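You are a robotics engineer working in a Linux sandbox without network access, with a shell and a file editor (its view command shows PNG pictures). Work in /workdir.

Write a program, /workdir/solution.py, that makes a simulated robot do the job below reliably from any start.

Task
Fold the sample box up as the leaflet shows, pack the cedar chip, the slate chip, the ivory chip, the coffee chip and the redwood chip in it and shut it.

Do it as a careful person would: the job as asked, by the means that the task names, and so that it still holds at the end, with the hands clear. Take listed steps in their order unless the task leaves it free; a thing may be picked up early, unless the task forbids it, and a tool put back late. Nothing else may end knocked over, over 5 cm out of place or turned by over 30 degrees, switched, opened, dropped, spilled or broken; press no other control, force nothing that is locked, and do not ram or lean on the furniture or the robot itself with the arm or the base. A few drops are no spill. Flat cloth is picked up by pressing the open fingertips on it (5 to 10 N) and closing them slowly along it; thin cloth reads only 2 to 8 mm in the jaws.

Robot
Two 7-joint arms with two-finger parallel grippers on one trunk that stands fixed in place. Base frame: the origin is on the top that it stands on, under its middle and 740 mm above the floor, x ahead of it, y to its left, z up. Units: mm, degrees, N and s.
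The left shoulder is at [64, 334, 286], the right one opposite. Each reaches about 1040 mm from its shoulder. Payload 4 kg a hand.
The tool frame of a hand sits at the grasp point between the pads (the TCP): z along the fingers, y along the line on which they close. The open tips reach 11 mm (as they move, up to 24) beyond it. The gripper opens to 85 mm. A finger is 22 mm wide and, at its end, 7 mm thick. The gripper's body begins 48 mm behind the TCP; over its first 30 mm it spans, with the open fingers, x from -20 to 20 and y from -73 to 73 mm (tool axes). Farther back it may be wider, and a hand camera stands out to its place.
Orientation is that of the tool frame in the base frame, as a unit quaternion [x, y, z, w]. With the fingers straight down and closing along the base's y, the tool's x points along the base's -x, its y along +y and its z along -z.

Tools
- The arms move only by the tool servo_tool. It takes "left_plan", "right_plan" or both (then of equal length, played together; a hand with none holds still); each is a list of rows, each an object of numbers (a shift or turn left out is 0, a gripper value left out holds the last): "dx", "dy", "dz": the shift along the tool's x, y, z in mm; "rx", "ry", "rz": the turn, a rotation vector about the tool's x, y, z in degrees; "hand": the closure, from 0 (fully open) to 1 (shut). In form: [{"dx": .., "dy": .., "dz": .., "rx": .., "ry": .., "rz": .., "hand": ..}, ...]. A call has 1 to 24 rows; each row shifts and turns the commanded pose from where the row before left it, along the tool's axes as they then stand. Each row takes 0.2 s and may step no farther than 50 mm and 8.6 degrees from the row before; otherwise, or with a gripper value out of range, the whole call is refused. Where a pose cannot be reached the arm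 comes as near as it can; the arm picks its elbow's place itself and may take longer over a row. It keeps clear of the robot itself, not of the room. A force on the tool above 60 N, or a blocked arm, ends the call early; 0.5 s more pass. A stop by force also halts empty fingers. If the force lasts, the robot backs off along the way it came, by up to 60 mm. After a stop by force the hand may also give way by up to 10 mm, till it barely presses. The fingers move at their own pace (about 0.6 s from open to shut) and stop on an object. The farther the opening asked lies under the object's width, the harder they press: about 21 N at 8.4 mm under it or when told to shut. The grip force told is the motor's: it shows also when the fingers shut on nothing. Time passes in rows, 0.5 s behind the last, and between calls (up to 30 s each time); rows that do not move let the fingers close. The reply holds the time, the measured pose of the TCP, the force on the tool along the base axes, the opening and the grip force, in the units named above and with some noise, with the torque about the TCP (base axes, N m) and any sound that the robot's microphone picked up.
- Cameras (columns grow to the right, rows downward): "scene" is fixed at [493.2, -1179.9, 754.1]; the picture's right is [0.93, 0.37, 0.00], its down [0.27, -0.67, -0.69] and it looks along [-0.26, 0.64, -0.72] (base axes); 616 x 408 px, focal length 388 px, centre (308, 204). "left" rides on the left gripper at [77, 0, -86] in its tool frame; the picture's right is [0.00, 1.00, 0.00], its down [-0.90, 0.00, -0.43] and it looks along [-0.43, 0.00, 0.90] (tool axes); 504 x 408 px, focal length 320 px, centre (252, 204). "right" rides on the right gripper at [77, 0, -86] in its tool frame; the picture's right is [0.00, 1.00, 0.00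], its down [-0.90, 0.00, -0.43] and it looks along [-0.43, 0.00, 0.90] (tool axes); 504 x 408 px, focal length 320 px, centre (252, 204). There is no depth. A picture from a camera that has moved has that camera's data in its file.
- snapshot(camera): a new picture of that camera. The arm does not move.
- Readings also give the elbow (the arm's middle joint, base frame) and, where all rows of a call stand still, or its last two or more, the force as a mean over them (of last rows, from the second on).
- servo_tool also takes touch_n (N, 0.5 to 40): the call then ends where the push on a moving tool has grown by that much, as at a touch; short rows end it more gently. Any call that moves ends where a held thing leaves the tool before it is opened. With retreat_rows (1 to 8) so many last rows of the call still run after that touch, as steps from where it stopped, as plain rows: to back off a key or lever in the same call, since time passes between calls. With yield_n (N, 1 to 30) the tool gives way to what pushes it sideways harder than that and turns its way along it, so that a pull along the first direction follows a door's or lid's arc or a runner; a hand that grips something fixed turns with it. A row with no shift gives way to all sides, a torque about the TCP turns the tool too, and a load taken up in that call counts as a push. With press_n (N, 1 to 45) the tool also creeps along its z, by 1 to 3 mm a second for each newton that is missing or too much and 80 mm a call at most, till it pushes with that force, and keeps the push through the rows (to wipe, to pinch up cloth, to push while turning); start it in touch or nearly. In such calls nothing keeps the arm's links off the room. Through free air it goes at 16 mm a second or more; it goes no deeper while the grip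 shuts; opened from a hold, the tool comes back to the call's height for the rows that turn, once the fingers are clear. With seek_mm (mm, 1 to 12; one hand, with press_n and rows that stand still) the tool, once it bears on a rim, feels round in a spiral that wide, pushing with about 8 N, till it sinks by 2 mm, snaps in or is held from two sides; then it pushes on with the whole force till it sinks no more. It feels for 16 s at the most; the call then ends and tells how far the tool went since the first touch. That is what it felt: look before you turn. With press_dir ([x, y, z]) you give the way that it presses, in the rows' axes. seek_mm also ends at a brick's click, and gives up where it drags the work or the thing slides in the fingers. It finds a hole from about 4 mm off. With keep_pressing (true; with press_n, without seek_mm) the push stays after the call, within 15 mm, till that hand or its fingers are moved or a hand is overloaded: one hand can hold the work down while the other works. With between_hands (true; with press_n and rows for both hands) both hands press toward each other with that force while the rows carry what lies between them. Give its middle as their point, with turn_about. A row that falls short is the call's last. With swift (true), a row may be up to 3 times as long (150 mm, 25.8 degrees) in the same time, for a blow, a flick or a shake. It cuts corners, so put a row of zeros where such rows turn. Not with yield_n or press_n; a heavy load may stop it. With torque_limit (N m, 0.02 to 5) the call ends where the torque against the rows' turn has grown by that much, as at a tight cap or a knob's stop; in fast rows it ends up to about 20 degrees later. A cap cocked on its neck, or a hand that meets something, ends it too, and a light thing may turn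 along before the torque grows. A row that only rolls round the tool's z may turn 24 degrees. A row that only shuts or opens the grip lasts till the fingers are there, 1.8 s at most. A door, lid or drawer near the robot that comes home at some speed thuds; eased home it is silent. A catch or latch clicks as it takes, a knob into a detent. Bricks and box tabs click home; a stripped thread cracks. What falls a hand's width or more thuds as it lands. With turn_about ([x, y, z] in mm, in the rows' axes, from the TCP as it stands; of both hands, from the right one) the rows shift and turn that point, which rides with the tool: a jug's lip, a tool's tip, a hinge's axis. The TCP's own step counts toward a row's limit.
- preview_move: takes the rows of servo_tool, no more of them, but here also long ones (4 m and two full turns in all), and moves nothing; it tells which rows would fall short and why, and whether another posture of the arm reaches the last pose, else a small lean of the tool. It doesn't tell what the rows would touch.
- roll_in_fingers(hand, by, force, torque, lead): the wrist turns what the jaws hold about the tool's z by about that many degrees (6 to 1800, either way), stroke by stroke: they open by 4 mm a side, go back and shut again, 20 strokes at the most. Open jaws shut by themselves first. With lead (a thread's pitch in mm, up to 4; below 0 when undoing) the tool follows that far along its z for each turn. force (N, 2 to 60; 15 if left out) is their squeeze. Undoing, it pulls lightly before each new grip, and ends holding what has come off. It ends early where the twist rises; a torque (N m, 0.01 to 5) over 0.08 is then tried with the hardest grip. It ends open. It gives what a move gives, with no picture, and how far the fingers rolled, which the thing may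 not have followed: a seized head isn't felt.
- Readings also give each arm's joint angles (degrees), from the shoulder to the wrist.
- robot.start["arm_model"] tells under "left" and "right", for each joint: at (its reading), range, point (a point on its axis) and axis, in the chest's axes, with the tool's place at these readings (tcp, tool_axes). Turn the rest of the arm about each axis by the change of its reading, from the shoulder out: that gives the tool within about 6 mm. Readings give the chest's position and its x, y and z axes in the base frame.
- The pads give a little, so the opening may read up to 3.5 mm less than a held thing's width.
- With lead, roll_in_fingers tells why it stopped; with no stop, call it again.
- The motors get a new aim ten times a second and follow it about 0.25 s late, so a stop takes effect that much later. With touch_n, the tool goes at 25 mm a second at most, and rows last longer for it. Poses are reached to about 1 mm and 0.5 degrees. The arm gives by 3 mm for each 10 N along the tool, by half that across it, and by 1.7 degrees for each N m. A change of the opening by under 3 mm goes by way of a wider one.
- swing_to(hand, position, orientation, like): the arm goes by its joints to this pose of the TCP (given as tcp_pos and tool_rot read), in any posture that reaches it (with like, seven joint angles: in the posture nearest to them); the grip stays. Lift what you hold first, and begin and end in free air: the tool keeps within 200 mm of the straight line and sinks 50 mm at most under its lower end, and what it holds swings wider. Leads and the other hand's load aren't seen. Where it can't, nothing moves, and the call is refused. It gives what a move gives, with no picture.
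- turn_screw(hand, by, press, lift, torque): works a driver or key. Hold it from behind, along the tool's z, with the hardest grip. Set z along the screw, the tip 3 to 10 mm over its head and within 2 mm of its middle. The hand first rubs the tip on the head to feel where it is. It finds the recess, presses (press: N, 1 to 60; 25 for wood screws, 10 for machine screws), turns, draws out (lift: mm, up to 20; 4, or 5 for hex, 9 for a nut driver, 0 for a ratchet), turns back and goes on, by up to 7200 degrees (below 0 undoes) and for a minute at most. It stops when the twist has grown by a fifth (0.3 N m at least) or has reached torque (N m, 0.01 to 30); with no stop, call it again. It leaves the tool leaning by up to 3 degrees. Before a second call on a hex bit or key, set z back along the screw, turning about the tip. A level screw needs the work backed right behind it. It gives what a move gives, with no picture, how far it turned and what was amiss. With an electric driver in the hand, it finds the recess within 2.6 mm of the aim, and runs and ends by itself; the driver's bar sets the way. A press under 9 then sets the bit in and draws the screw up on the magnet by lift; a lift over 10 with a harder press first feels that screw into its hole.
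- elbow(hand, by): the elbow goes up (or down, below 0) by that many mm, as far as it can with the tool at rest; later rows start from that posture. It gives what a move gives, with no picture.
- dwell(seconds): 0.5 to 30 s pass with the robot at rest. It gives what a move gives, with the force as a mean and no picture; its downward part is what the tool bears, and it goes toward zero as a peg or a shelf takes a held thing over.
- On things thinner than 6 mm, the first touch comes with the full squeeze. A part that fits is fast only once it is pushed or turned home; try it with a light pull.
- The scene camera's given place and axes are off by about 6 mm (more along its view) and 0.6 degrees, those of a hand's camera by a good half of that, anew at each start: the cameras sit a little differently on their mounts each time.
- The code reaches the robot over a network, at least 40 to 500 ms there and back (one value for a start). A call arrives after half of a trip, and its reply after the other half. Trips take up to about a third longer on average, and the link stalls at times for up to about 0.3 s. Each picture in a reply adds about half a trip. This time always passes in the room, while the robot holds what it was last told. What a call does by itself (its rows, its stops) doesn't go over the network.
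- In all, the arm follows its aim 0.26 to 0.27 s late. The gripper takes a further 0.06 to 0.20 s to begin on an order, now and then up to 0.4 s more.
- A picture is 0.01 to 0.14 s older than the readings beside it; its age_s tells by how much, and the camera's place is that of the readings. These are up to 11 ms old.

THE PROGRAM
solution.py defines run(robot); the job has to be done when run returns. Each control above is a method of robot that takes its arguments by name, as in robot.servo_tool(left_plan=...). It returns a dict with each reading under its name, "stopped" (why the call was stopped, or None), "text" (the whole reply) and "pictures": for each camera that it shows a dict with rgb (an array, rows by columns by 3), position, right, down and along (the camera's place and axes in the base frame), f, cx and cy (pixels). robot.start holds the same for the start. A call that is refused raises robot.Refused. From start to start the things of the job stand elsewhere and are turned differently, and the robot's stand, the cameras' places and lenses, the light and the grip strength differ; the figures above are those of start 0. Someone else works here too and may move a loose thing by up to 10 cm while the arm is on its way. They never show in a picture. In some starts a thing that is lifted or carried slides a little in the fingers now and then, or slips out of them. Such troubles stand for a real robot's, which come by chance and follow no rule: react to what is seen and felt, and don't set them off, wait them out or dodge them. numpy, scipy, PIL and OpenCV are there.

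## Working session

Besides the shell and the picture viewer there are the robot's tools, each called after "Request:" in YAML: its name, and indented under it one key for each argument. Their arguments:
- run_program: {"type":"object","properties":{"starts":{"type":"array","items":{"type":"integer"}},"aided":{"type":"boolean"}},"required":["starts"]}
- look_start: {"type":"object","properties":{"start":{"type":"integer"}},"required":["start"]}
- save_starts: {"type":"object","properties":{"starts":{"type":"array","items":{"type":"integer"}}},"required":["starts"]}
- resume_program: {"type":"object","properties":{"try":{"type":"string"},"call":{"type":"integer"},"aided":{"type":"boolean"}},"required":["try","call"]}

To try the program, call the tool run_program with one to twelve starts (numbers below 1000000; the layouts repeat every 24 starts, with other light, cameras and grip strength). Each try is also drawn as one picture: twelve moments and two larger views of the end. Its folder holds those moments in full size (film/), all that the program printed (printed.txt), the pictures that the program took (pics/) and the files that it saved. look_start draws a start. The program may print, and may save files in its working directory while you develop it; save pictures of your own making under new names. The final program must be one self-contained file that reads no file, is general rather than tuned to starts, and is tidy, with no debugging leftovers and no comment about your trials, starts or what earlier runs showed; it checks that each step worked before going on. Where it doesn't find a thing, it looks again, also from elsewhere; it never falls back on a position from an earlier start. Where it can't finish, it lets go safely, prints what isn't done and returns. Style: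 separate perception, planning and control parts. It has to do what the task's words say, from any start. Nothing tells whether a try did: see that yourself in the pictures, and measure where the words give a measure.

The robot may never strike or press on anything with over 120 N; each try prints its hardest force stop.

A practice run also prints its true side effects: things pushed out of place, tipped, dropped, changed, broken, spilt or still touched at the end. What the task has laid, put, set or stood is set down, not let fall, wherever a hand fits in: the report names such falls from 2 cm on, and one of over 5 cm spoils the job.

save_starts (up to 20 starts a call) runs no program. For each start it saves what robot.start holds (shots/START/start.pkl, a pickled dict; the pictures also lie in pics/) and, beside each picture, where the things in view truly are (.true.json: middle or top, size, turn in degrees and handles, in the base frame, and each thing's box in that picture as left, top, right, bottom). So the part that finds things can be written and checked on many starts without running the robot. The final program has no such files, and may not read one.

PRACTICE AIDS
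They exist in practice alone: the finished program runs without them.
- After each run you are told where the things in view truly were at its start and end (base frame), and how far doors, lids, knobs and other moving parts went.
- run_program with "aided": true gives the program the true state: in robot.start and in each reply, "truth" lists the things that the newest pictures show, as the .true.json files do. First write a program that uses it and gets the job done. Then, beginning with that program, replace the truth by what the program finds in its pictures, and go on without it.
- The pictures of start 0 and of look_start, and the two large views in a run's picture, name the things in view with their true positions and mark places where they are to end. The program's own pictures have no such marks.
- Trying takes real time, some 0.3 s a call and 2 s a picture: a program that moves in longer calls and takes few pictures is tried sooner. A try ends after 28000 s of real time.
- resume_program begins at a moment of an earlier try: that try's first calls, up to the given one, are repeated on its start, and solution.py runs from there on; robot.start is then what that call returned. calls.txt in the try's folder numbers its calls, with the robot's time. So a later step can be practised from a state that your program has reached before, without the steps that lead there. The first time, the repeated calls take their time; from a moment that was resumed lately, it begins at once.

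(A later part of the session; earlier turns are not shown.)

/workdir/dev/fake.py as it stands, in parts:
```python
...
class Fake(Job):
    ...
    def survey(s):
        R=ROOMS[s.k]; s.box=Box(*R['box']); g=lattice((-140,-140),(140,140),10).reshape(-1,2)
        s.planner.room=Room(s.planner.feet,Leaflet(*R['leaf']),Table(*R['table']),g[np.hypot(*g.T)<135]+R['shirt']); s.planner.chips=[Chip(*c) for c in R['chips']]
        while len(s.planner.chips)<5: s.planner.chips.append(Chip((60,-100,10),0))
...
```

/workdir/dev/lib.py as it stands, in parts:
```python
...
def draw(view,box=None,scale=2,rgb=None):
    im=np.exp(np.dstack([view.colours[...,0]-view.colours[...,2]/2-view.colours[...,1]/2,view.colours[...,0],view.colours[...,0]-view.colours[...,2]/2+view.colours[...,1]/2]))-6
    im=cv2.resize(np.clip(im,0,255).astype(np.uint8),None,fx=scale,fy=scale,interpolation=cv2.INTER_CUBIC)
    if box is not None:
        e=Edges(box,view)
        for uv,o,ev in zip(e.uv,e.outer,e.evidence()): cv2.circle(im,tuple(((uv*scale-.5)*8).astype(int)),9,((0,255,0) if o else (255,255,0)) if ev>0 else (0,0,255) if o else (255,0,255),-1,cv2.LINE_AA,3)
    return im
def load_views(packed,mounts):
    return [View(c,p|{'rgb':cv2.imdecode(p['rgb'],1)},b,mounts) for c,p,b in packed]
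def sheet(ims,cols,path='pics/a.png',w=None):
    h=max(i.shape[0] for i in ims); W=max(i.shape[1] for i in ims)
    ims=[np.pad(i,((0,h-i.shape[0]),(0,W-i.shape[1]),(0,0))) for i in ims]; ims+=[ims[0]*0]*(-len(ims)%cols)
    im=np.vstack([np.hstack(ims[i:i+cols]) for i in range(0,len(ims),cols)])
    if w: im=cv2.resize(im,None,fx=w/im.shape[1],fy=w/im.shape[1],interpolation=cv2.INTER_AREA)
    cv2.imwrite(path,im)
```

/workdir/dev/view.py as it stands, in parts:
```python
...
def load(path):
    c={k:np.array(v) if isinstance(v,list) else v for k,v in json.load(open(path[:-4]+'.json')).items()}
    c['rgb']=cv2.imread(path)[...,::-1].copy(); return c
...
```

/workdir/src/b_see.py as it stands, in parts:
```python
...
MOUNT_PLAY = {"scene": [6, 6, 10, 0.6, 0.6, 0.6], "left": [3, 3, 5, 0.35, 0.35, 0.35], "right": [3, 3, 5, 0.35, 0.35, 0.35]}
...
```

```bash
cd /workdir && cat src/e_job.py
```

```text
# ======================================================================================
# The job
# ======================================================================================

class Moved(Trouble):
    """A thing is not where the plan had it."""


class Worker:
    """Keeps track of the box, the chips and the room, and brings the hands and the box where a step needs them."""

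    def __init__(self, robot):
        self.planner = Planner(robot.start)
        self.hands = Hands(robot, self.planner.arms)
        self.mounts = {camera: np.zeros(6) for camera in MOUNT_PLAY}
        self.box = None

    # ---- looking ---------------------------------------------------------------------

    def view(self, camera, picture=None):
        picture = picture or self.hands.picture(camera)
        parts = [part for hand, arm in self.planner.arms.items()
                 for part in (self.planner.body(hand, [self.hands.pose(hand)]), arm.column())]
        return View(camera, picture, tuple(map(np.concatenate, zip(*parts))), self.mounts)

    def view_of(self, target, way, distance, hands=HANDS):
        """A hand camera's picture of the target, taken about along `way`; None if no hand gets there."""
        choices = [(cost + 0.02 * np.linalg.norm(pose[0] - self.hands.aim[hand][0]), hand, pose) for hand in hands
                   for cost, pose in self.planner.lookouts(hand, target, way, distance, OPEN, self.plates())[:3]]
        for _, hand, pose in sorted(choices, key=lambda choice: choice[0]):
            try:
                self.travel(hand, pose)
                return self.view(hand)
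            except Trouble as trouble:
                print("Looking from elsewhere:", trouble)
        return None

    def survey(self):
        """Finds the blank, the room and the chips, and how the cameras sit on their mounts."""
        views = [self.view(camera, picture) for camera, picture in self.hands.robot.start["pictures"].items()]
        views.sort(key=lambda view: view.camera != "scene")
        self.box = self.search_blank(views)
        colour = table_colour(views[0], self.box)
        leaflet, _ = find_leaflet(views[:1], [colour], self.box.origin)
        table = find_table(views[:1], [colour], self.box, leaflet, self.planner.feet)
        self.planner.room = Room(self.planner.feet, leaflet, table)

        views = []
        for hand in HANDS:
            for spot, azimuth in (((0, -40, 0), 0), ((0, 170, 0), 120), ((0, 40, 0), 240)):
                views.append(self.view_of(self.box.point(spot), 0.4 * heading(azimuth) - UP, 430, [hand]))
        for spot in self.planner.survey_spots(self.box):
            views.append(self.view_of(spot, -UP, 470))
        views = [view for view in views if view] + [self.view("scene")]
        self.surveyed(views, leaflet)

    def surveyed(self, views, leaflet):
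        self.box = fit_box(self.box, views, cameras=tuple(MOUNT_PLAY))

    def search_blank(self, views):
        box, share = find_blank(views[:1])
        if share < 0.8:
            box, share = find_blank(views)
        return box

    def locate(self, views, creases=()):
        self.box = fit_box(self.box, views, creases)

    def glance(self, *cameras, creases=()):
        self.locate([self.view(camera) for camera in cameras], creases)

    def inspect(self, *creases):
        """Takes a good look at the box, and at how far the named creases stand."""
        target, way = self.box.point([0, 20, 0]), -UP
        if creases:
            target = np.mean([middle for middle, _, _ in self.box.plates(creases)], 0)
            way = 0.4 * unit((self.box.origin - target) * [1, 1, 0]) - UP
        self.locate([view for view in (self.view_of(target, way, 340), self.view("scene")) if view], creases)

    def expect(self, angles):
        self.box = self.box.folded(angles)

    # ---- getting there ---------------------------------------------------------------

    def plates(self):
        return self.box.plates() if self.box else []

    def travel(self, hand, goal, clearance=0.0, **options):
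        """Takes a hand through free air to a pose, with the other hand out of its way."""
        self.make_way(other(hand), [goal], 10)
        self.hands.straighten(hand)

        def route():
            body = self.planner.body(other(hand), [self.hands.aim[other(hand)]])
            return self.planner.route(hand, self.hands.aim[hand], goal, self.plates(), body, clearance)

        try:
            path = route()
        except Trouble:
            self.make_way(other(hand), [self.hands.aim[hand], goal], 150)
            path = route()
        self.hands.arrive(hand, path, **options)

    def make_way(self, hand, poses, gap=40.0, plates=()):
        """Moves an idle hand off if it is near the other one's poses, or near the plates."""
        planner, now = self.planner, self.hands.aim[hand]
        body, plates = planner.body(other(hand), poses[::len(poses) // 20 + 1] + poses[-1:]), [*self.plates(), *plates]
        spheres = planner.arms[hand].spheres(*stack([now]))
        if body_gap(*spheres, body)[0] >= gap and block_gap(*spheres, plates[len(self.plates()):])[0] >= 25:
            return
        self.hands.straighten(hand)
        standing = planner.body(other(hand), [self.hands.aim[other(hand)]])
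        both = np.concatenate([body[0], standing[0]]), np.concatenate([body[1], standing[1]]) + max(gap - 50, 0)
        for goal in planner.waiting_poses(hand, self.hands.aim[hand], plates, both)[:5]:
            try:
                path = planner.route(hand, self.hands.aim[hand], goal, self.plates(), standing)
            except Trouble:
                continue
            return self.hands.arrive(hand, path)
        raise Trouble(f"the {hand} hand cannot get out of the way")

    def stand_by(self, shares, poses=(), plates=()):
        """Brings the hands to where their shares begin, and makes sure that the box is still where it was."""
        planned = self.box
        if len(shares) == 1:
            self.make_way(other(shares[0].hand), [*shares[0].poses(planned), *poses], plates=plates)
        for share in shares[::-1]:
            self.travel(share.hand, share.poses(planned)[0])
        for share in shares[1:]:
            if np.linalg.norm(self.hands.aim[share.hand][0] - share.poses(planned)[0][0]) > 10:
                self.travel(share.hand, share.poses(planned)[0])
        self.glance("scene", shares[0].hand)
        if np.linalg.norm(self.box.origin - planned.origin) > 15 or abs(wrap(self.box.yaw - planned.yaw)) > 5:
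            raise Moved("the box has moved")

    def arrange(self, steps):
        """Slides the box till one of the steps can be done, and brings the hands there; gives its key and shares."""
        for _ in range(6):
            try:
                options = {key: self.planner.assign(step, self.box) for key, step in steps.items()}
                key = min(options, key=lambda key: options[key][0])
                cost, shares = options[key]
                if cost > GOOD_ENOUGH and self.improve(steps, cost):
                    continue
                if not shares:
                    raise Trouble("there is no place on the table for this step")
                self.stand_by(shares, plates=placed_blocks(self.box, steps[key].plates))
                return key, shares
            except Moved as moved:
                print("Planning anew:", moved)
        raise Trouble("the box could not be brought into place")

    def improve(self, steps, cost):
        """Slides the box to a place where a step costs clearly less, if there is one."""
        shape = self.box.moved(0, 0, 0)
        standing = [side for side in SIDES if self.box.angles[side] > 60]
        parts = [gripping(shape, side) for side in standing] or [dragging(shape)]
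        moves = Moves(self.planner, self.box, parts, bool(standing))
        place = moves.best_place(steps.values(), cost - 5)
        for grip, places in moves.legs(place) if place is not None else ():
            self.slide(grip, places)
        return place is not None

    def slide(self, grip, places):
        hand, hands = grip.hand, self.hands
        states = [self.box.moved(*place) for place in places]
        poses = [grip.poses(state)[-1] for state in states]
        self.stand_by([grip], poses, [plate for state in states[::3] for plate in state.plates()])
        over, closing = grip.path(self.box)
        if grip.part.panel:
            self.take_side(hand, over + closing)
            hands.go(hand, poses[1:] + poses[-1:], 22, holding=True)
            self.box = states[-1]
            self.leave_side(grip, grip.part.panel)
        else:
            hands.go(hand, over + closing)
            hands.press(hand, 10, 6)
            hands.go(hand, [shifted(hands.aim[hand], place.origin - states[0].origin) for place in states[1:]], 10)
            hands.lift(hand, 120)
            self.box = states[-1]
        self.glance("scene", hand)

    def take_side(self, hand, poses):
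        self.hands.go(hand, poses + poses[-1:] * 2, 18)
        if not 1 < self.hands.width(hand) < 7:
            raise Trouble("the fingers missed the side")

    def leave_side(self, share, side):
        self.expect({side: 89})
        over, closing, *_ = share.path(self.box)
        self.hands.arrive(share.hand, closing[-1:] * 4 + closing[:1] * 3 + over, 22)

    def back_off(self):
        """Lets go of whatever the fingers hold and draws both hands clear."""
        for hand in HANDS:
            self.hands.resync(hand)
            pose = self.hands.aim[hand]
            if pose[0][2] < 200:
                pose = opened(pose, min(self.hands.width(hand) + 16, OPEN) if self.hands.width(hand) > 1 else 0.0)
                away = shifted(pose, -45 * pose[1][:, 2])
                try:
                    self.hands.arrive(hand, [pose] * 3 + [away, lifted(away, max(150 - away[0][2], 20))], 15)
                except Trouble as trouble:
                    print("While backing off:", trouble)


GOOD_ENOUGH = 22.0


class Job(Worker):
    """The leaflet's steps, the packing and the shutting, each checked and repeated if need be."""

    def do(self):
        self.survey()
        self.crease(SIDES, raising_side, self.raise_side, 72)
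        self.crease(("left front ear", "right front ear"), turning_ear, self.turn_ear, 74)
        self.crease(("front wall",), tilting, self.tilt, 18)
        self.crease(SIDES, squaring, self.square, None)
        self.crease(("inner wall",), lambda shape, _: rolling(shape), self.roll, 60)
        self.crease(("wall top",), lambda shape, _: clinching(shape), self.clinch, None)
        self.crease(("left back ear", "right back ear"), turning_ear, self.turn_ear, 74)
        self.crease(("back wall",), tilting, self.tilt, 15)
        self.crease(("left lid wing", "right lid wing", "lid flap"), crimping, self.crimp, 36)
        self.crease(("lid flap",), lambda shape, _: flattening(shape), self.flatten, 86)
        self.pack()
        self.crease(("lid",), lambda shape, _: creasing_lid(shape), self.crease_lid, 8)
        self.crease(("lid",), lambda shape, _: tucking(shape), self.tuck, 38)
        self.crease(("lid",), lambda shape, _: pressing(shape), self.press_lid, 86)

    def crease(self, panels, plan, action, least):
        """Works on the panels till each is folded by at least so much, or, without `least`, till each was worked on."""
        waiting, failures = [panel for panel in panels if least is None or self.box.angles[panel] < least], 0
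        while waiting:
            steps = {panel: plan(self.box.moved(0, 0, 0), panel) for panel in waiting}
            for part in (part for step in steps.values() for part in step.parts):
                part.costs = part.costs + 5 * failures * self.planner.rng.normal(size=len(part.costs))
            panel = waiting[0]
            try:
                panel, shares = self.arrange(steps)
                action(panel, *shares)
                if least is not None and self.box.angles[panel] < least:
                    raise Trouble(f"it stands at {self.box.angles[panel]:.0f} degrees")
                waiting.remove(panel)
            except Trouble as trouble:
                failures += 1
                if failures > 3:
                    raise Trouble(f"the {panel} is not folded: {trouble}")
                print(f"Trying the {panel} again:", trouble)
                self.back_off()
                self.inspect(panel)

    def hold(self, holder, worker, force):
        over, down = holder.path(self.box)
        self.hands.go(holder.hand, over + down, 20)
        self.hands.press(holder.hand, force, keep_pressing=True)
        self.glance(worker.hand, holder.hand)

    def raise_side(self, side, worker, holder):
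        hand, hands = worker.hand, self.hands
        self.hold(holder, worker, 24)
        over, beside, folding, away = worker.path(self.box)
        hands.arrive(hand, over)
        if self.box.angles[side] < 14:
            hands.arrive(hand, beside, 20)
            self.lift_edge(hand, side, stylus(self.box, side, *worker.variant, True))
        hands.go(hand, folding, 6)
        hands.dwell(10)
        hands.arrive(hand, away, 15)
        hands.lift(holder.hand)
        self.expect({side: 86} | dict.fromkeys(family(side)[1:], -18))
        self.inspect(*family(side))

    def lift_edge(self, hand, side, pose, push=16.0):
        """Feels for the table, pushes against the card's edge till the pads bite, and lifts it."""
        hands, outward, height = self.hands, self.box.crease(side)[1], -2.0
        for _ in range(4):
            hands.go(hand, [pose(WALL + 5, height)], 4)
            if hands.force(hand)[2] > 4:
                break
            height -= 3
        else:
            raise Trouble("the finger found no table beside the edge")
        depth = 0.4 * push
        for _ in range(7):
            height += np.clip((hands.force(hand)[2] - 6) / 2.6, -2, 2)
            hands.go(hand, [pose(WALL - depth, height)], 4)
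            missing = push - hands.force(hand) @ outward + 0.4 * max(hands.force(hand)[2], 0)
            if missing < 1:
                break
            depth += min(1.2 * missing, 6)
        height = min(height + max(hands.force(hand)[2], 0) / 2.6, 0)
        hands.go(hand, [pose(WALL * cosd(a) - depth - min(a / 8, 2), WALL * sind(a) + height) for a in (0, 15, 30, 45)], 3)
        hands.arrive(hand, [pose(WALL + 10, 24), pose(WALL + 10, 5)], 10)

    def turn_ear(self, ear, worker, holder):
        self.hold(holder, worker, 18)
        over, folding, away = worker.path(self.box)
        self.hands.go(worker.hand, over + folding, 15)
        self.hands.dwell(8)
        self.hands.arrive(worker.hand, away, 20)
        self.hands.lift(holder.hand)
        self.expect({ear: 88})
        self.inspect(ear)

    def tilt(self, wall, worker):
        over, closing, rocking = worker.path(self.box)
        self.take_side(worker.hand, over + closing)
        self.hands.go(worker.hand, rocking, 8, holding=True)
        self.hands.dwell(6)
        self.hands.go(worker.hand, rocking[::-1] + closing[-1:], 8, holding=True)
        self.leave_side(worker, SIDES[int(worker.variant[0] > 0)])
        self.expect({wall: 27})
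        self.inspect(wall)

    def square(self, side, worker):
        self.take_side(worker.hand, worker.poses(self.box))
        self.leave_side(worker, side)

    def roll(self, _, worker, holder):
        self.hold(holder, worker, 24)
        over, raising, rolling_in, away = worker.path(self.box)
        self.hands.go(worker.hand, over + raising, 9)
        for first in range(0, len(rolling_in), 3):
            self.hands.go(worker.hand, rolling_in[first:first + 3], 10)
            if self.hands.force(worker.hand)[2] > 25:
                raise Trouble("the inner wall does not go down")
        self.hands.arrive(worker.hand, away, 20)
        self.hands.lift(holder.hand)
        self.expect({"front wall": 90, "wall top": 82, "inner wall": 98})
        self.inspect("front wall", "inner wall")

    def clinch(self, _, worker):
        over, squeezing, opening, onto = worker.path(self.box)
        self.hands.go(worker.hand, over + squeezing, 15)
        self.hands.dwell(2)
        if not 5 < self.hands.width(worker.hand) < 14:
            raise Trouble("the front wall is not double")
        self.hands.go(worker.hand, opening + onto, 15)
        self.hands.press(worker.hand, 15, 12)
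        self.hands.lift(worker.hand)
        self.expect({"front wall": 90, "wall top": 85, "inner wall": 95})
        self.glance("scene", worker.hand)

    def crimp(self, panel, worker):
        over, closing, folding, away = worker.path(self.box)
        self.hands.go(worker.hand, over + closing, 12)
        if not 1 < self.hands.width(worker.hand) < 14:
            raise Trouble("the fingers missed the edge")
        self.hands.go(worker.hand, folding, 15)
        self.hands.dwell(5)
        self.hands.arrive(worker.hand, away, 15)
        self.expect({panel: 55})
        self.inspect(panel)

    def flatten(self, flap, worker, holder):
        self.box = self.box.folded({}, "back wall")
        try:
            self.hold(holder, worker, 18)
            over, folding, away = worker.path(self.box)
            self.hands.go(worker.hand, over + folding, 8)
            self.hands.dwell(10)
            self.hands.arrive(worker.hand, away, 15)
            self.hands.resync(holder.hand)
            self.hands.arrive(holder.hand, holder.poses(self.box)[::-1], 12)
        finally:
            self.box = self.box.folded({}, "base")
        self.expect({flap: 96})
        self.inspect(flap)

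    def pack(self):
        for slot in SLOTS:
            shape = self.box.moved(0, 0, 0)
            picks = {(chip, hand): self.planner.picks(hand, chip, self.plates()) for chip in self.planner.chips for hand in HANDS}
            steps = {key: packing(shape, slot, key[1], ways) for key, ways in picks.items() if ways}
            (chip, hand), (share,) = self.arrange(steps)
            pitch = share.variant[0]
            yaw = picks[chip, hand][pitch][1]
            self.travel(hand, chip_pose(chip.centre, yaw, pitch, 90, 66))
            self.planner.chips.remove(chip)
            grasp = chip_pose(chip.centre, yaw, pitch, 5, 66)
            self.hands.go(hand, [grasp] + [opened(grasp, 30)] * 4 + [lifted(opened(grasp, 30), 105)], 25, holding=True)
            over, down, away = share.path(self.box)
            self.travel(hand, opened(over[0], 30), 20, holding=True)
            self.hands.go(hand, [opened(pose, 30) for pose in down], 12, holding=True)
            self.hands.arrive(hand, down[-1:] * 3 + away, 25)

    def crease_lid(self, lid, worker, stop):
        before, there = stop.path(self.box)
        self.hands.go(stop.hand, before + there, 15)
        over, folding, away = worker.path(self.box)
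        self.hands.go(worker.hand, over + folding, 12)
        self.hands.dwell(10)
        self.hands.arrive(worker.hand, away, 15)
        self.hands.arrive(stop.hand, there[:1] + before)
        self.expect({"back wall": 52, lid: 19})
        self.inspect("back wall", lid)

    def tuck(self, lid, *shares):
        self.glance(*HANDS)
        over, rising, down, away = zip(*(share.path(self.box) for share in shares))
        for stretch, step in ((over, 20), (rising, 15), (down, 10), (away, 12)):
            self.hands.move({share.hand: poses for share, poses in zip(shares, stretch)}, step)
        self.expect({"back wall": 89, lid: 68, "left lid wing": 87, "right lid wing": 87})
        self.inspect("back wall", lid)

    def press_lid(self, lid, worker):
        over, down, away = worker.path(self.box)
        self.hands.go(worker.hand, over + down, 9)
        self.hands.dwell(15)
        self.hands.arrive(worker.hand, away, 15)
        self.expect({"back wall": 90, lid: 90})
        self.inspect(lid)
```

```bash
cd /workdir && for f in lib survey p2 rooms fake; do echo "## $f"; cat dev/$f.py; done; nproc; free -g
```

```text
## lib
import pickle,json,sys,time,os,glob
for _f in ('a_geom','b_see','c_plan','c_steps'): exec(compile(open(f'/workdir/src/{_f}.py').read(),_f,'exec'))
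np.set_printoptions(precision=1,suppress=True,linewidth=200)
def start(k): return pickle.load(open(f'/workdir/shots/{k}/start.pkl','rb'))
def truth(k):
    T={}
    for c in ('scene','left','right'):
        t=json.load(open(f'/workdir/shots/{k}/pics/000_{c}.true.json')); t=t if isinstance(t,list) else t['things']
        T|={o['name']:o for o in t}
    return T
def draw(view,box=None,scale=2,rgb=None):
    im=np.exp(np.dstack([view.colours[...,0]-view.colours[...,2]/2-view.colours[...,1]/2,view.colours[...,0],view.colours[...,0]-view.colours[...,2]/2+view.colours[...,1]/2]))-6
    im=cv2.resize(np.clip(im,0,255).astype(np.uint8),None,fx=scale,fy=scale,interpolation=cv2.INTER_CUBIC)
    if box is not None:
        e=Edges(box,view)
        for uv,o,ev in zip(e.uv,e.outer,e.evidence()): cv2.circle(im,tuple(((uv*scale-.5)*8).astype(int)),9,((0,255,0) if o else (255,255,0)) if ev>0 else (0,0,255) if o else (255,0,255),-1,cv2.LINE_AA,3)
    return im
def load_views(packed,mounts):
    return [View(c,p|{'rgb':cv2.imdecode(p['rgb'],1)},b,mounts) for c,p,b in packed]
def sheet(ims,cols,path='pics/a.png',w=None):
    h=max(i.shape[0] for i in ims); W=max(i.shape[1] for i in ims)
    ims=[np.pad(i,((0,h-i.shape[0]),(0,W-i.shape[1]),(0,0))) for i in ims]; ims+=[ims[0]*0]*(-len(ims)%cols)
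    im=np.vstack([np.hstack(ims[i:i+cols]) for i in range(0,len(ims),cols)])
    if w: im=cv2.resize(im,None,fx=w/im.shape[1],fy=w/im.shape[1],interpolation=cv2.INTER_AREA)
    cv2.imwrite(path,im)
## survey

import pickle
def pack_view(v): return (v.camera,{k:(cv2.imencode('.png',x)[1] if k=='rgb' else x) for k,x in v.picture.items()},v.body)
class Rec(Job):
    def __init__(s,robot):
        super().__init__(robot); s.T={}; note=s.hands.note
        def n2(rep):
            for t in rep.get('truth',[]) or []: s.T[t['name']]=t
            if rep.get('stopped'): print('STOP',rep['stopped'])
            return note(rep)
        s.hands.note=n2; n2(robot.start)
    def view(s,camera,picture=None):
        picture=picture or s.hands.picture(camera); v=super().view(camera,picture); v.picture=picture; return v
    def surveyed(s,views,leaflet):
        pickle.dump(dict(views=[pack_view(v) for v in views],T=s.T,box=(s.box.origin,s.box.yaw),leaflet=(leaflet.origin,bearing(leaflet.axes[:,0]))),open('survey.pkl','wb'))
        super().surveyed(views,leaflet); t=s.T['sample box']
        print(len(views),s.box.origin-t['centre'],wrap(s.box.yaw-t['yaw']),s.mounts)
def run(robot):
    np.set_printoptions(precision=1,suppress=True,linewidth=200)
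    Rec(robot).survey()
## p2
exec(open('/workdir/dev/lib.py').read())
from multiprocessing import Pool
def one(f):
    d=pickle.load(open(f,'rb')); M={c:np.zeros(6) for c in MOUNT_PLAY}; k=int(f.split('start')[1].split('/')[0])%24; t=time.time()
    V=load_views(d['views'],M); b=fit_box(Box(*d['box']),V,cameras=tuple(M)); L=Leaflet(d['leaflet'][0][:2],d['leaflet'][1]); feet=Planner(start(k)).feet
    col={c:table_colour([v for v in V if v.camera==c],b) for c in M}; tc=[col[v.camera] for v in V]
    tb=find_table(V,tc,b,L,feet); t1=time.time(); ch=chips_on_table(V[:-1],tc,tb,L); t2=time.time()
    TC=[v for n,v in d['T'].items() if 'chip' in n]; out=[]
    for sc,c in ch:
        tt=min(TC,key=lambda x:np.linalg.norm(c.centre-x['centre'])); out.append(f"{sc:.2f} {tt['name'][:3]} {np.linalg.norm((c.centre-tt['centre'])[:2]):.1f} {wrap(c.yaw-tt['yaw'],180):.0f}")
    cl=find_clutter(V,tc,tb,b.plates()+[c.block for s,c in ch[:5]])
    print(f,'box',(b.origin-d['T']['sample box']['centre'])[:2],tb.yaw,tb.reaches,out,'t %.0f %.0f %.0f'%(t1-t,t2-t1,time.time()-t2),flush=True)
    im=np.zeros((400,300,3),np.uint8); px=lambda p:(int((p[0]+400)/4),int((-p[1]+(1100 if b.origin[1]>0 else 500))/4))
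    for p in cl: cv2.rectangle(im,px(p),(px(p)[0]+2,px(p)[1]+2),(0,int(60+p[2]*1.2),0),-1)
    for p in b.edge_points(): cv2.circle(im,px(p),1,(60,130,200),-1)
    for s,c in ch[:5]: cv2.circle(im,px(c.centre),8,(255,255,255),1)
    cv2.polylines(im,[np.array([px(p) for p in L.corners()[[0,2,5,3]]])],True,(255,100,0),1)
    cv2.polylines(im,[np.array([px(np.linalg.solve(tb.normals[[i,(i+1)%4]],tb.reaches[[i,(i+1)%4]])) for i in range(4)])],True,(0,0,255),1)
    cv2.putText(im,str(k),(5,20),0,.7,(0,255,255),2); return im
cv2.setNumThreads(1)
sheet(Pool(2).map(one,sorted(f for a in sys.argv[1:] for f in glob.glob(f'runs/{a}*/survey.pkl')),1),6)
## rooms
exec(open('/workdir/dev/lib.py').read())
from multiprocessing import Pool
SH={0:(242,54),2:(242,54),5:(192,104),7:(192,104),11:(192,104),13:(242,154),18:(242,-46),21:(192,104),23:(192,104),14:(62,209),22:(62,209)}
def one(k):
    s=start(k); TT=truth(k); T=TT['sample box']; M={c:np.zeros(6) for c in MOUNT_PLAY}; P=Planner(s)
    parts=[x for h in HANDS for x in (P.body(h,[(np.array(s[h+'_tcp_pos']),Rotation.from_quat(s[h+'_tool_rot']).as_matrix(),85.)]),P.arms[h].column())]
    v=View('scene',s['pictures']['scene'],tuple(map(np.concatenate,zip(*parts))),M)
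    b=Box(T['centre'],T['yaw']); c=table_colour(v,b); L,_=find_leaflet([v],[c],b.origin); tb=find_table([v],[c],b,L,P.feet)
    if k==3: tb.reaches[3]=930
    sh=TT['green t-shirt']['centre'][:2] if 'green t-shirt' in TT else SH[k]
    print(k,tb.yaw,tb.reaches,flush=True)
    return dict(box=(T['centre'],T['yaw']),leaf=(L.origin[:2],bearing(L.axes[:,0])),table=(tb.yaw,tb.reaches),shirt=sh,chips=[(v['centre'],v['yaw']) for n,v in TT.items() if 'chip' in n])
cv2.setNumThreads(1)
pickle.dump(Pool(2).map(one,range(24),1),open('dev/rooms.pkl','wb'))
## fake
import os; os.environ['OPENBLAS_NUM_THREADS']='1'
exec(open('/workdir/dev/lib.py').read())
for _f in ('d_ctl','e_job'): exec(compile(open(f'/workdir/src/{_f}.py').read(),_f,'exec'))
ROOMS=pickle.load(open('/workdir/dev/rooms.pkl','rb'))
class FR:
    def __init__(s,k): s.start=start(k)
class FH(Hands):
    w=None
    def move(s,paths,step=45,holding=False,**o):
        for h,p in paths.items(): s.aim[h]=p[-1]
    def pose(s,h): return s.aim[h] if hasattr(s,'aim') else super().pose(h)
    def width(s,h): return (6.5 if s.aim[h][2]==0 else s.aim[h][2]) if hasattr(s,'aim') else 85.
    def dwell(s,t): pass
    def force(s,h): return np.zeros(3)
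    def resync(s,h): pass
class Fake(Job):
    def __init__(s,k):
        r=FR(k); super().__init__(r); s.hands=FH(r,s.planner.arms); s.k=k; s.t=time.time(); s.log=[]; s.legs=0
    def view(s,c,p=None): return True
    def locate(s,views,creases=()): pass
    def lift_edge(s,*a): pass
    def survey(s):
        R=ROOMS[s.k]; s.box=Box(*R['box']); g=lattice((-140,-140),(140,140),10).reshape(-1,2)
        s.planner.room=Room(s.planner.feet,Leaflet(*R['leaf']),Table(*R['table']),g[np.hypot(*g.T)<135]+R['shirt']); s.planner.chips=[Chip(*c) for c in R['chips']]
        while len(s.planner.chips)<5: s.planner.chips.append(Chip((60,-100,10),0))
    def slide(s,grip,places):
        s.legs+=1; s.log.append(f'   {grip.hand[0]}{(grip.part.panel or "drag")[0]}>{places[-1].round().astype(int)}'); super().slide(grip,places)
    def arrange(s,steps):
        key,shares=super().arrange(steps); c=s.planner.assign(steps[key],s.box)[0]
        s.log.append(f'{key if isinstance(key,str) else "chip"} {c:.0f} {[(x.hand[0],x.variant.astype(int).tolist()) for x in shares]} t={time.time()-s.t:.0f}'); return key,shares
def one(k):
    import io,contextlib,traceback
    J=Fake(k); out=io.StringIO(); res='ok'
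    with contextlib.redirect_stdout(out):
        try: J.do()
        except Trouble as e: res='FAIL '+str(e)
        except Exception: res=traceback.format_exc()
    open(f'/tmp/fake{k}.txt','w').write('\n'.join(J.log)+'\n'+out.getvalue())
    print(k,res,'legs',J.legs,'t %.0f'%(time.time()-J.t),'notes',len(out.getvalue().splitlines()),flush=True)
if __name__=='__main__':
    from multiprocessing import Pool
    ks=[int(a) for a in sys.argv[1:]] or range(24)
    Pool(2).map(one,ks,1)
2
               total        used        free      shared  buff/cache   available
Mem:               3           0           3           0           0           3
Swap:              0           0           0
```

```bash
cd /workdir && ls runs | tail -5 && python - <<'E'
exec(open('/workdir/dev/lib.py').read())
d=pickle.load(open(glob.glob('runs/077*start2/survey.pkl')[0],'rb')); M={c:np.zeros(6) for c in MOUNT_PLAY}
V=load_views(d['views'],M); print(len(V))
sheet([draw(v,None,1) for v in V],4,w=1800)
for n,t in d['T'].items():
    if 'box ' not in n: print(n,t.get('centre'),t.get('size'),t.get('yaw'))
E
cat runs/077*start2/calls.txt | tail -3
```

```text
074_start2
075_start2
076_start2
077_start2
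077_start4
12
sample box [285.0, -547.0, 2.0] [223.0, 173.0, 3.0] -179.0
cedar chip [235.0, -258.0, 10.0] [45.0, 70.0, 19.0] -21.0
slate chip [335.0, -249.0, 10.0] [45.0, 70.0, 19.0] -178.0
ivory chip [273.0, -144.0, 10.0] [45.0, 70.0, 19.0] 155.0
coffee chip [152.0, -151.0, 10.0] [45.0, 70.0, 19.0] -4.0
redwood chip [144.0, -254.0, 10.0] [45.0, 70.0, 19.0] -98.0
leaflet [-96.0, -612.0, 133.0] [420.0, 193.0, 265.0] 87.0
green t-shirt [242.0, 54.0, 41.0] None None
56 122.7 s servo_tool
57 122.9 s snapshot
58 123.2 s snapshot
```

View /workdir/pics/a.png

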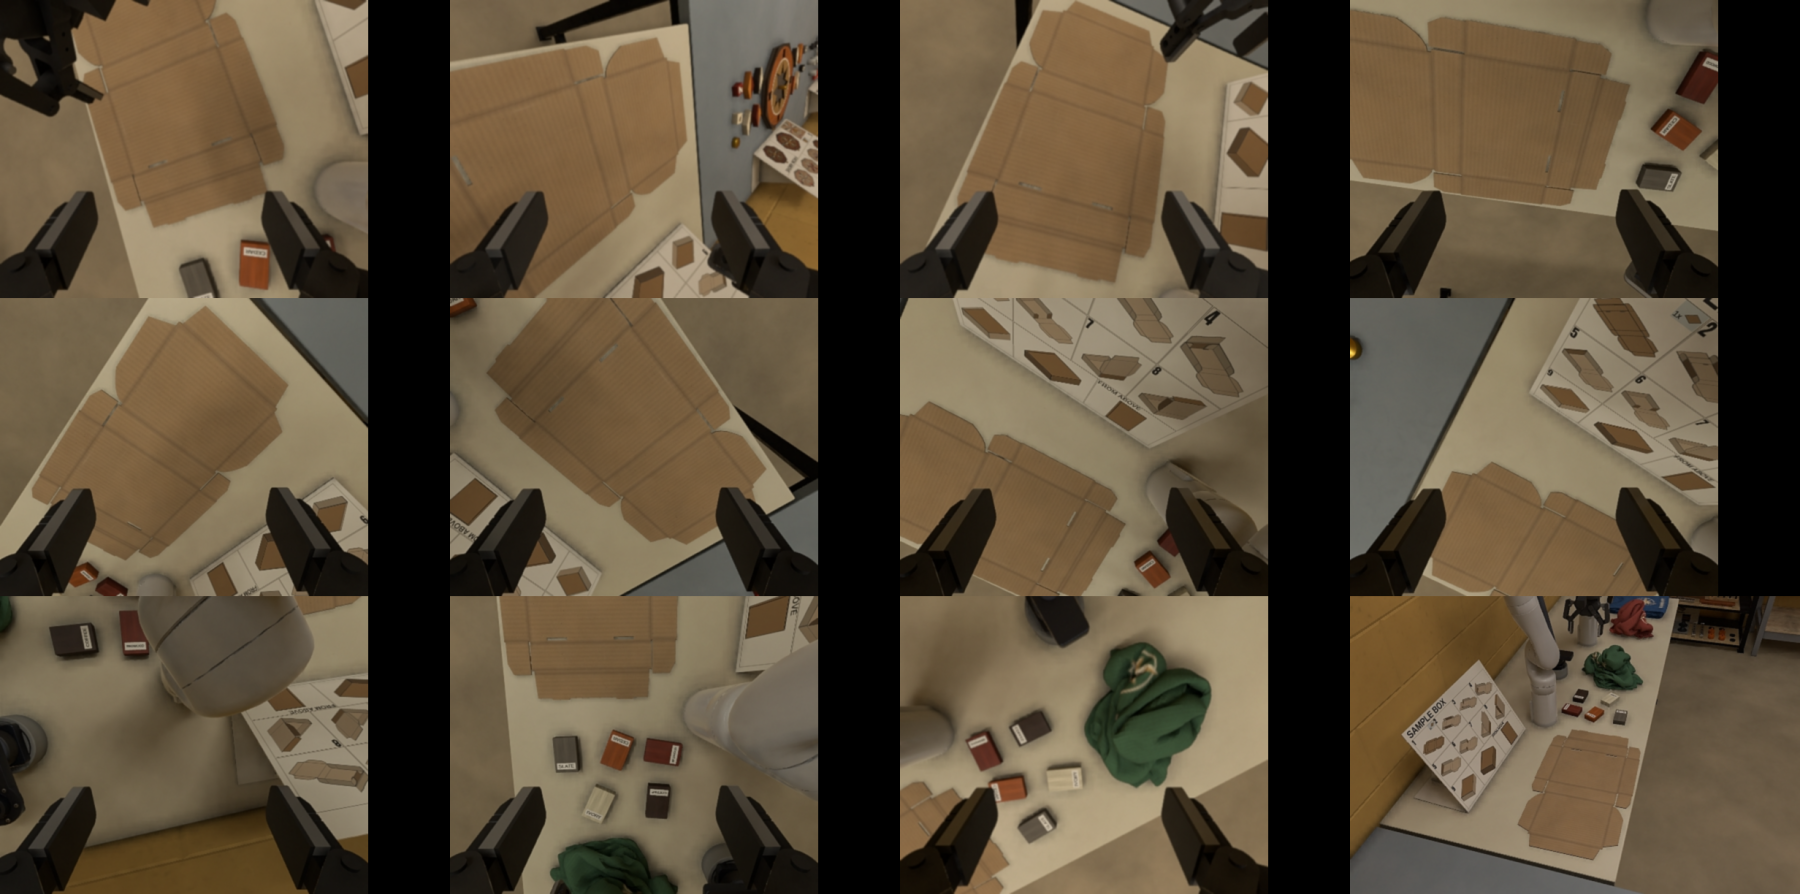

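```bash
cd /workdir && for r in 077_start2 077_start4 076_start2 066_start2; do ls -l --time-style=full-iso runs/$r | awk '{print $7,$9}' | head -8; ls -l --time-style=full-iso runs/$r/pics | awk '{print $7,$9}' | sed -n '2p;$p'; echo; done; sed -n 1,12p runs/077_start2/calls.txt
```

```text
 
00:00:00.000000000 calls.txt
03:34:05.639073036 film
00:00:00.000000000 film.png
03:33:59.095929839 pics
03:33:59.615072816 printed.txt
03:32:48.455674910 solution.py
03:33:59.231072802 survey.pkl
00:00:00.000000000 000_left.json
00:00:00.000000000 077_scene.png

 
00:00:00.000000000 calls.txt
03:33:39.623072085 film
00:00:00.000000000 film.png
03:33:33.845862724 pics
03:33:34.363071893 printed.txt
03:32:48.107501960 solution.py
03:33:33.983148296 survey.pkl
00:00:00.000000000 000_left.json
00:00:00.000000000 037_scene.png

 
00:00:00.000000000 calls.txt
02:39:36.898953566 film
00:00:00.000000000 film.png
02:38:51.856673836 pics
02:38:51.862951920 printed.txt
02:37:30.548071582 solution.py
00:00:00.000000000 601_left.json
00:00:00.000000000 630_right.png

 
00:00:00.000000000 calls.txt
01:19:31.186777921 film
00:00:00.000000000 film.png
01:18:49.193945927 pics
01:18:49.198776386 printed.txt
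01:14:28.637586937 solution.py
00:00:00.000000000 647_right.json
00:00:00.000000000 793_scene.png

1 10.4 s servo_tool
2 11.8 s servo_tool
3 16.8 s servo_tool
4 16.9 s snapshot
5 19.2 s servo_tool
6 23.4 s servo_tool
7 23.6 s snapshot
8 27.3 s servo_tool
9 27.5 s snapshot
10 32.8 s servo_tool
11 33.0 s snapshot
12 38.7 s servo_tool
```

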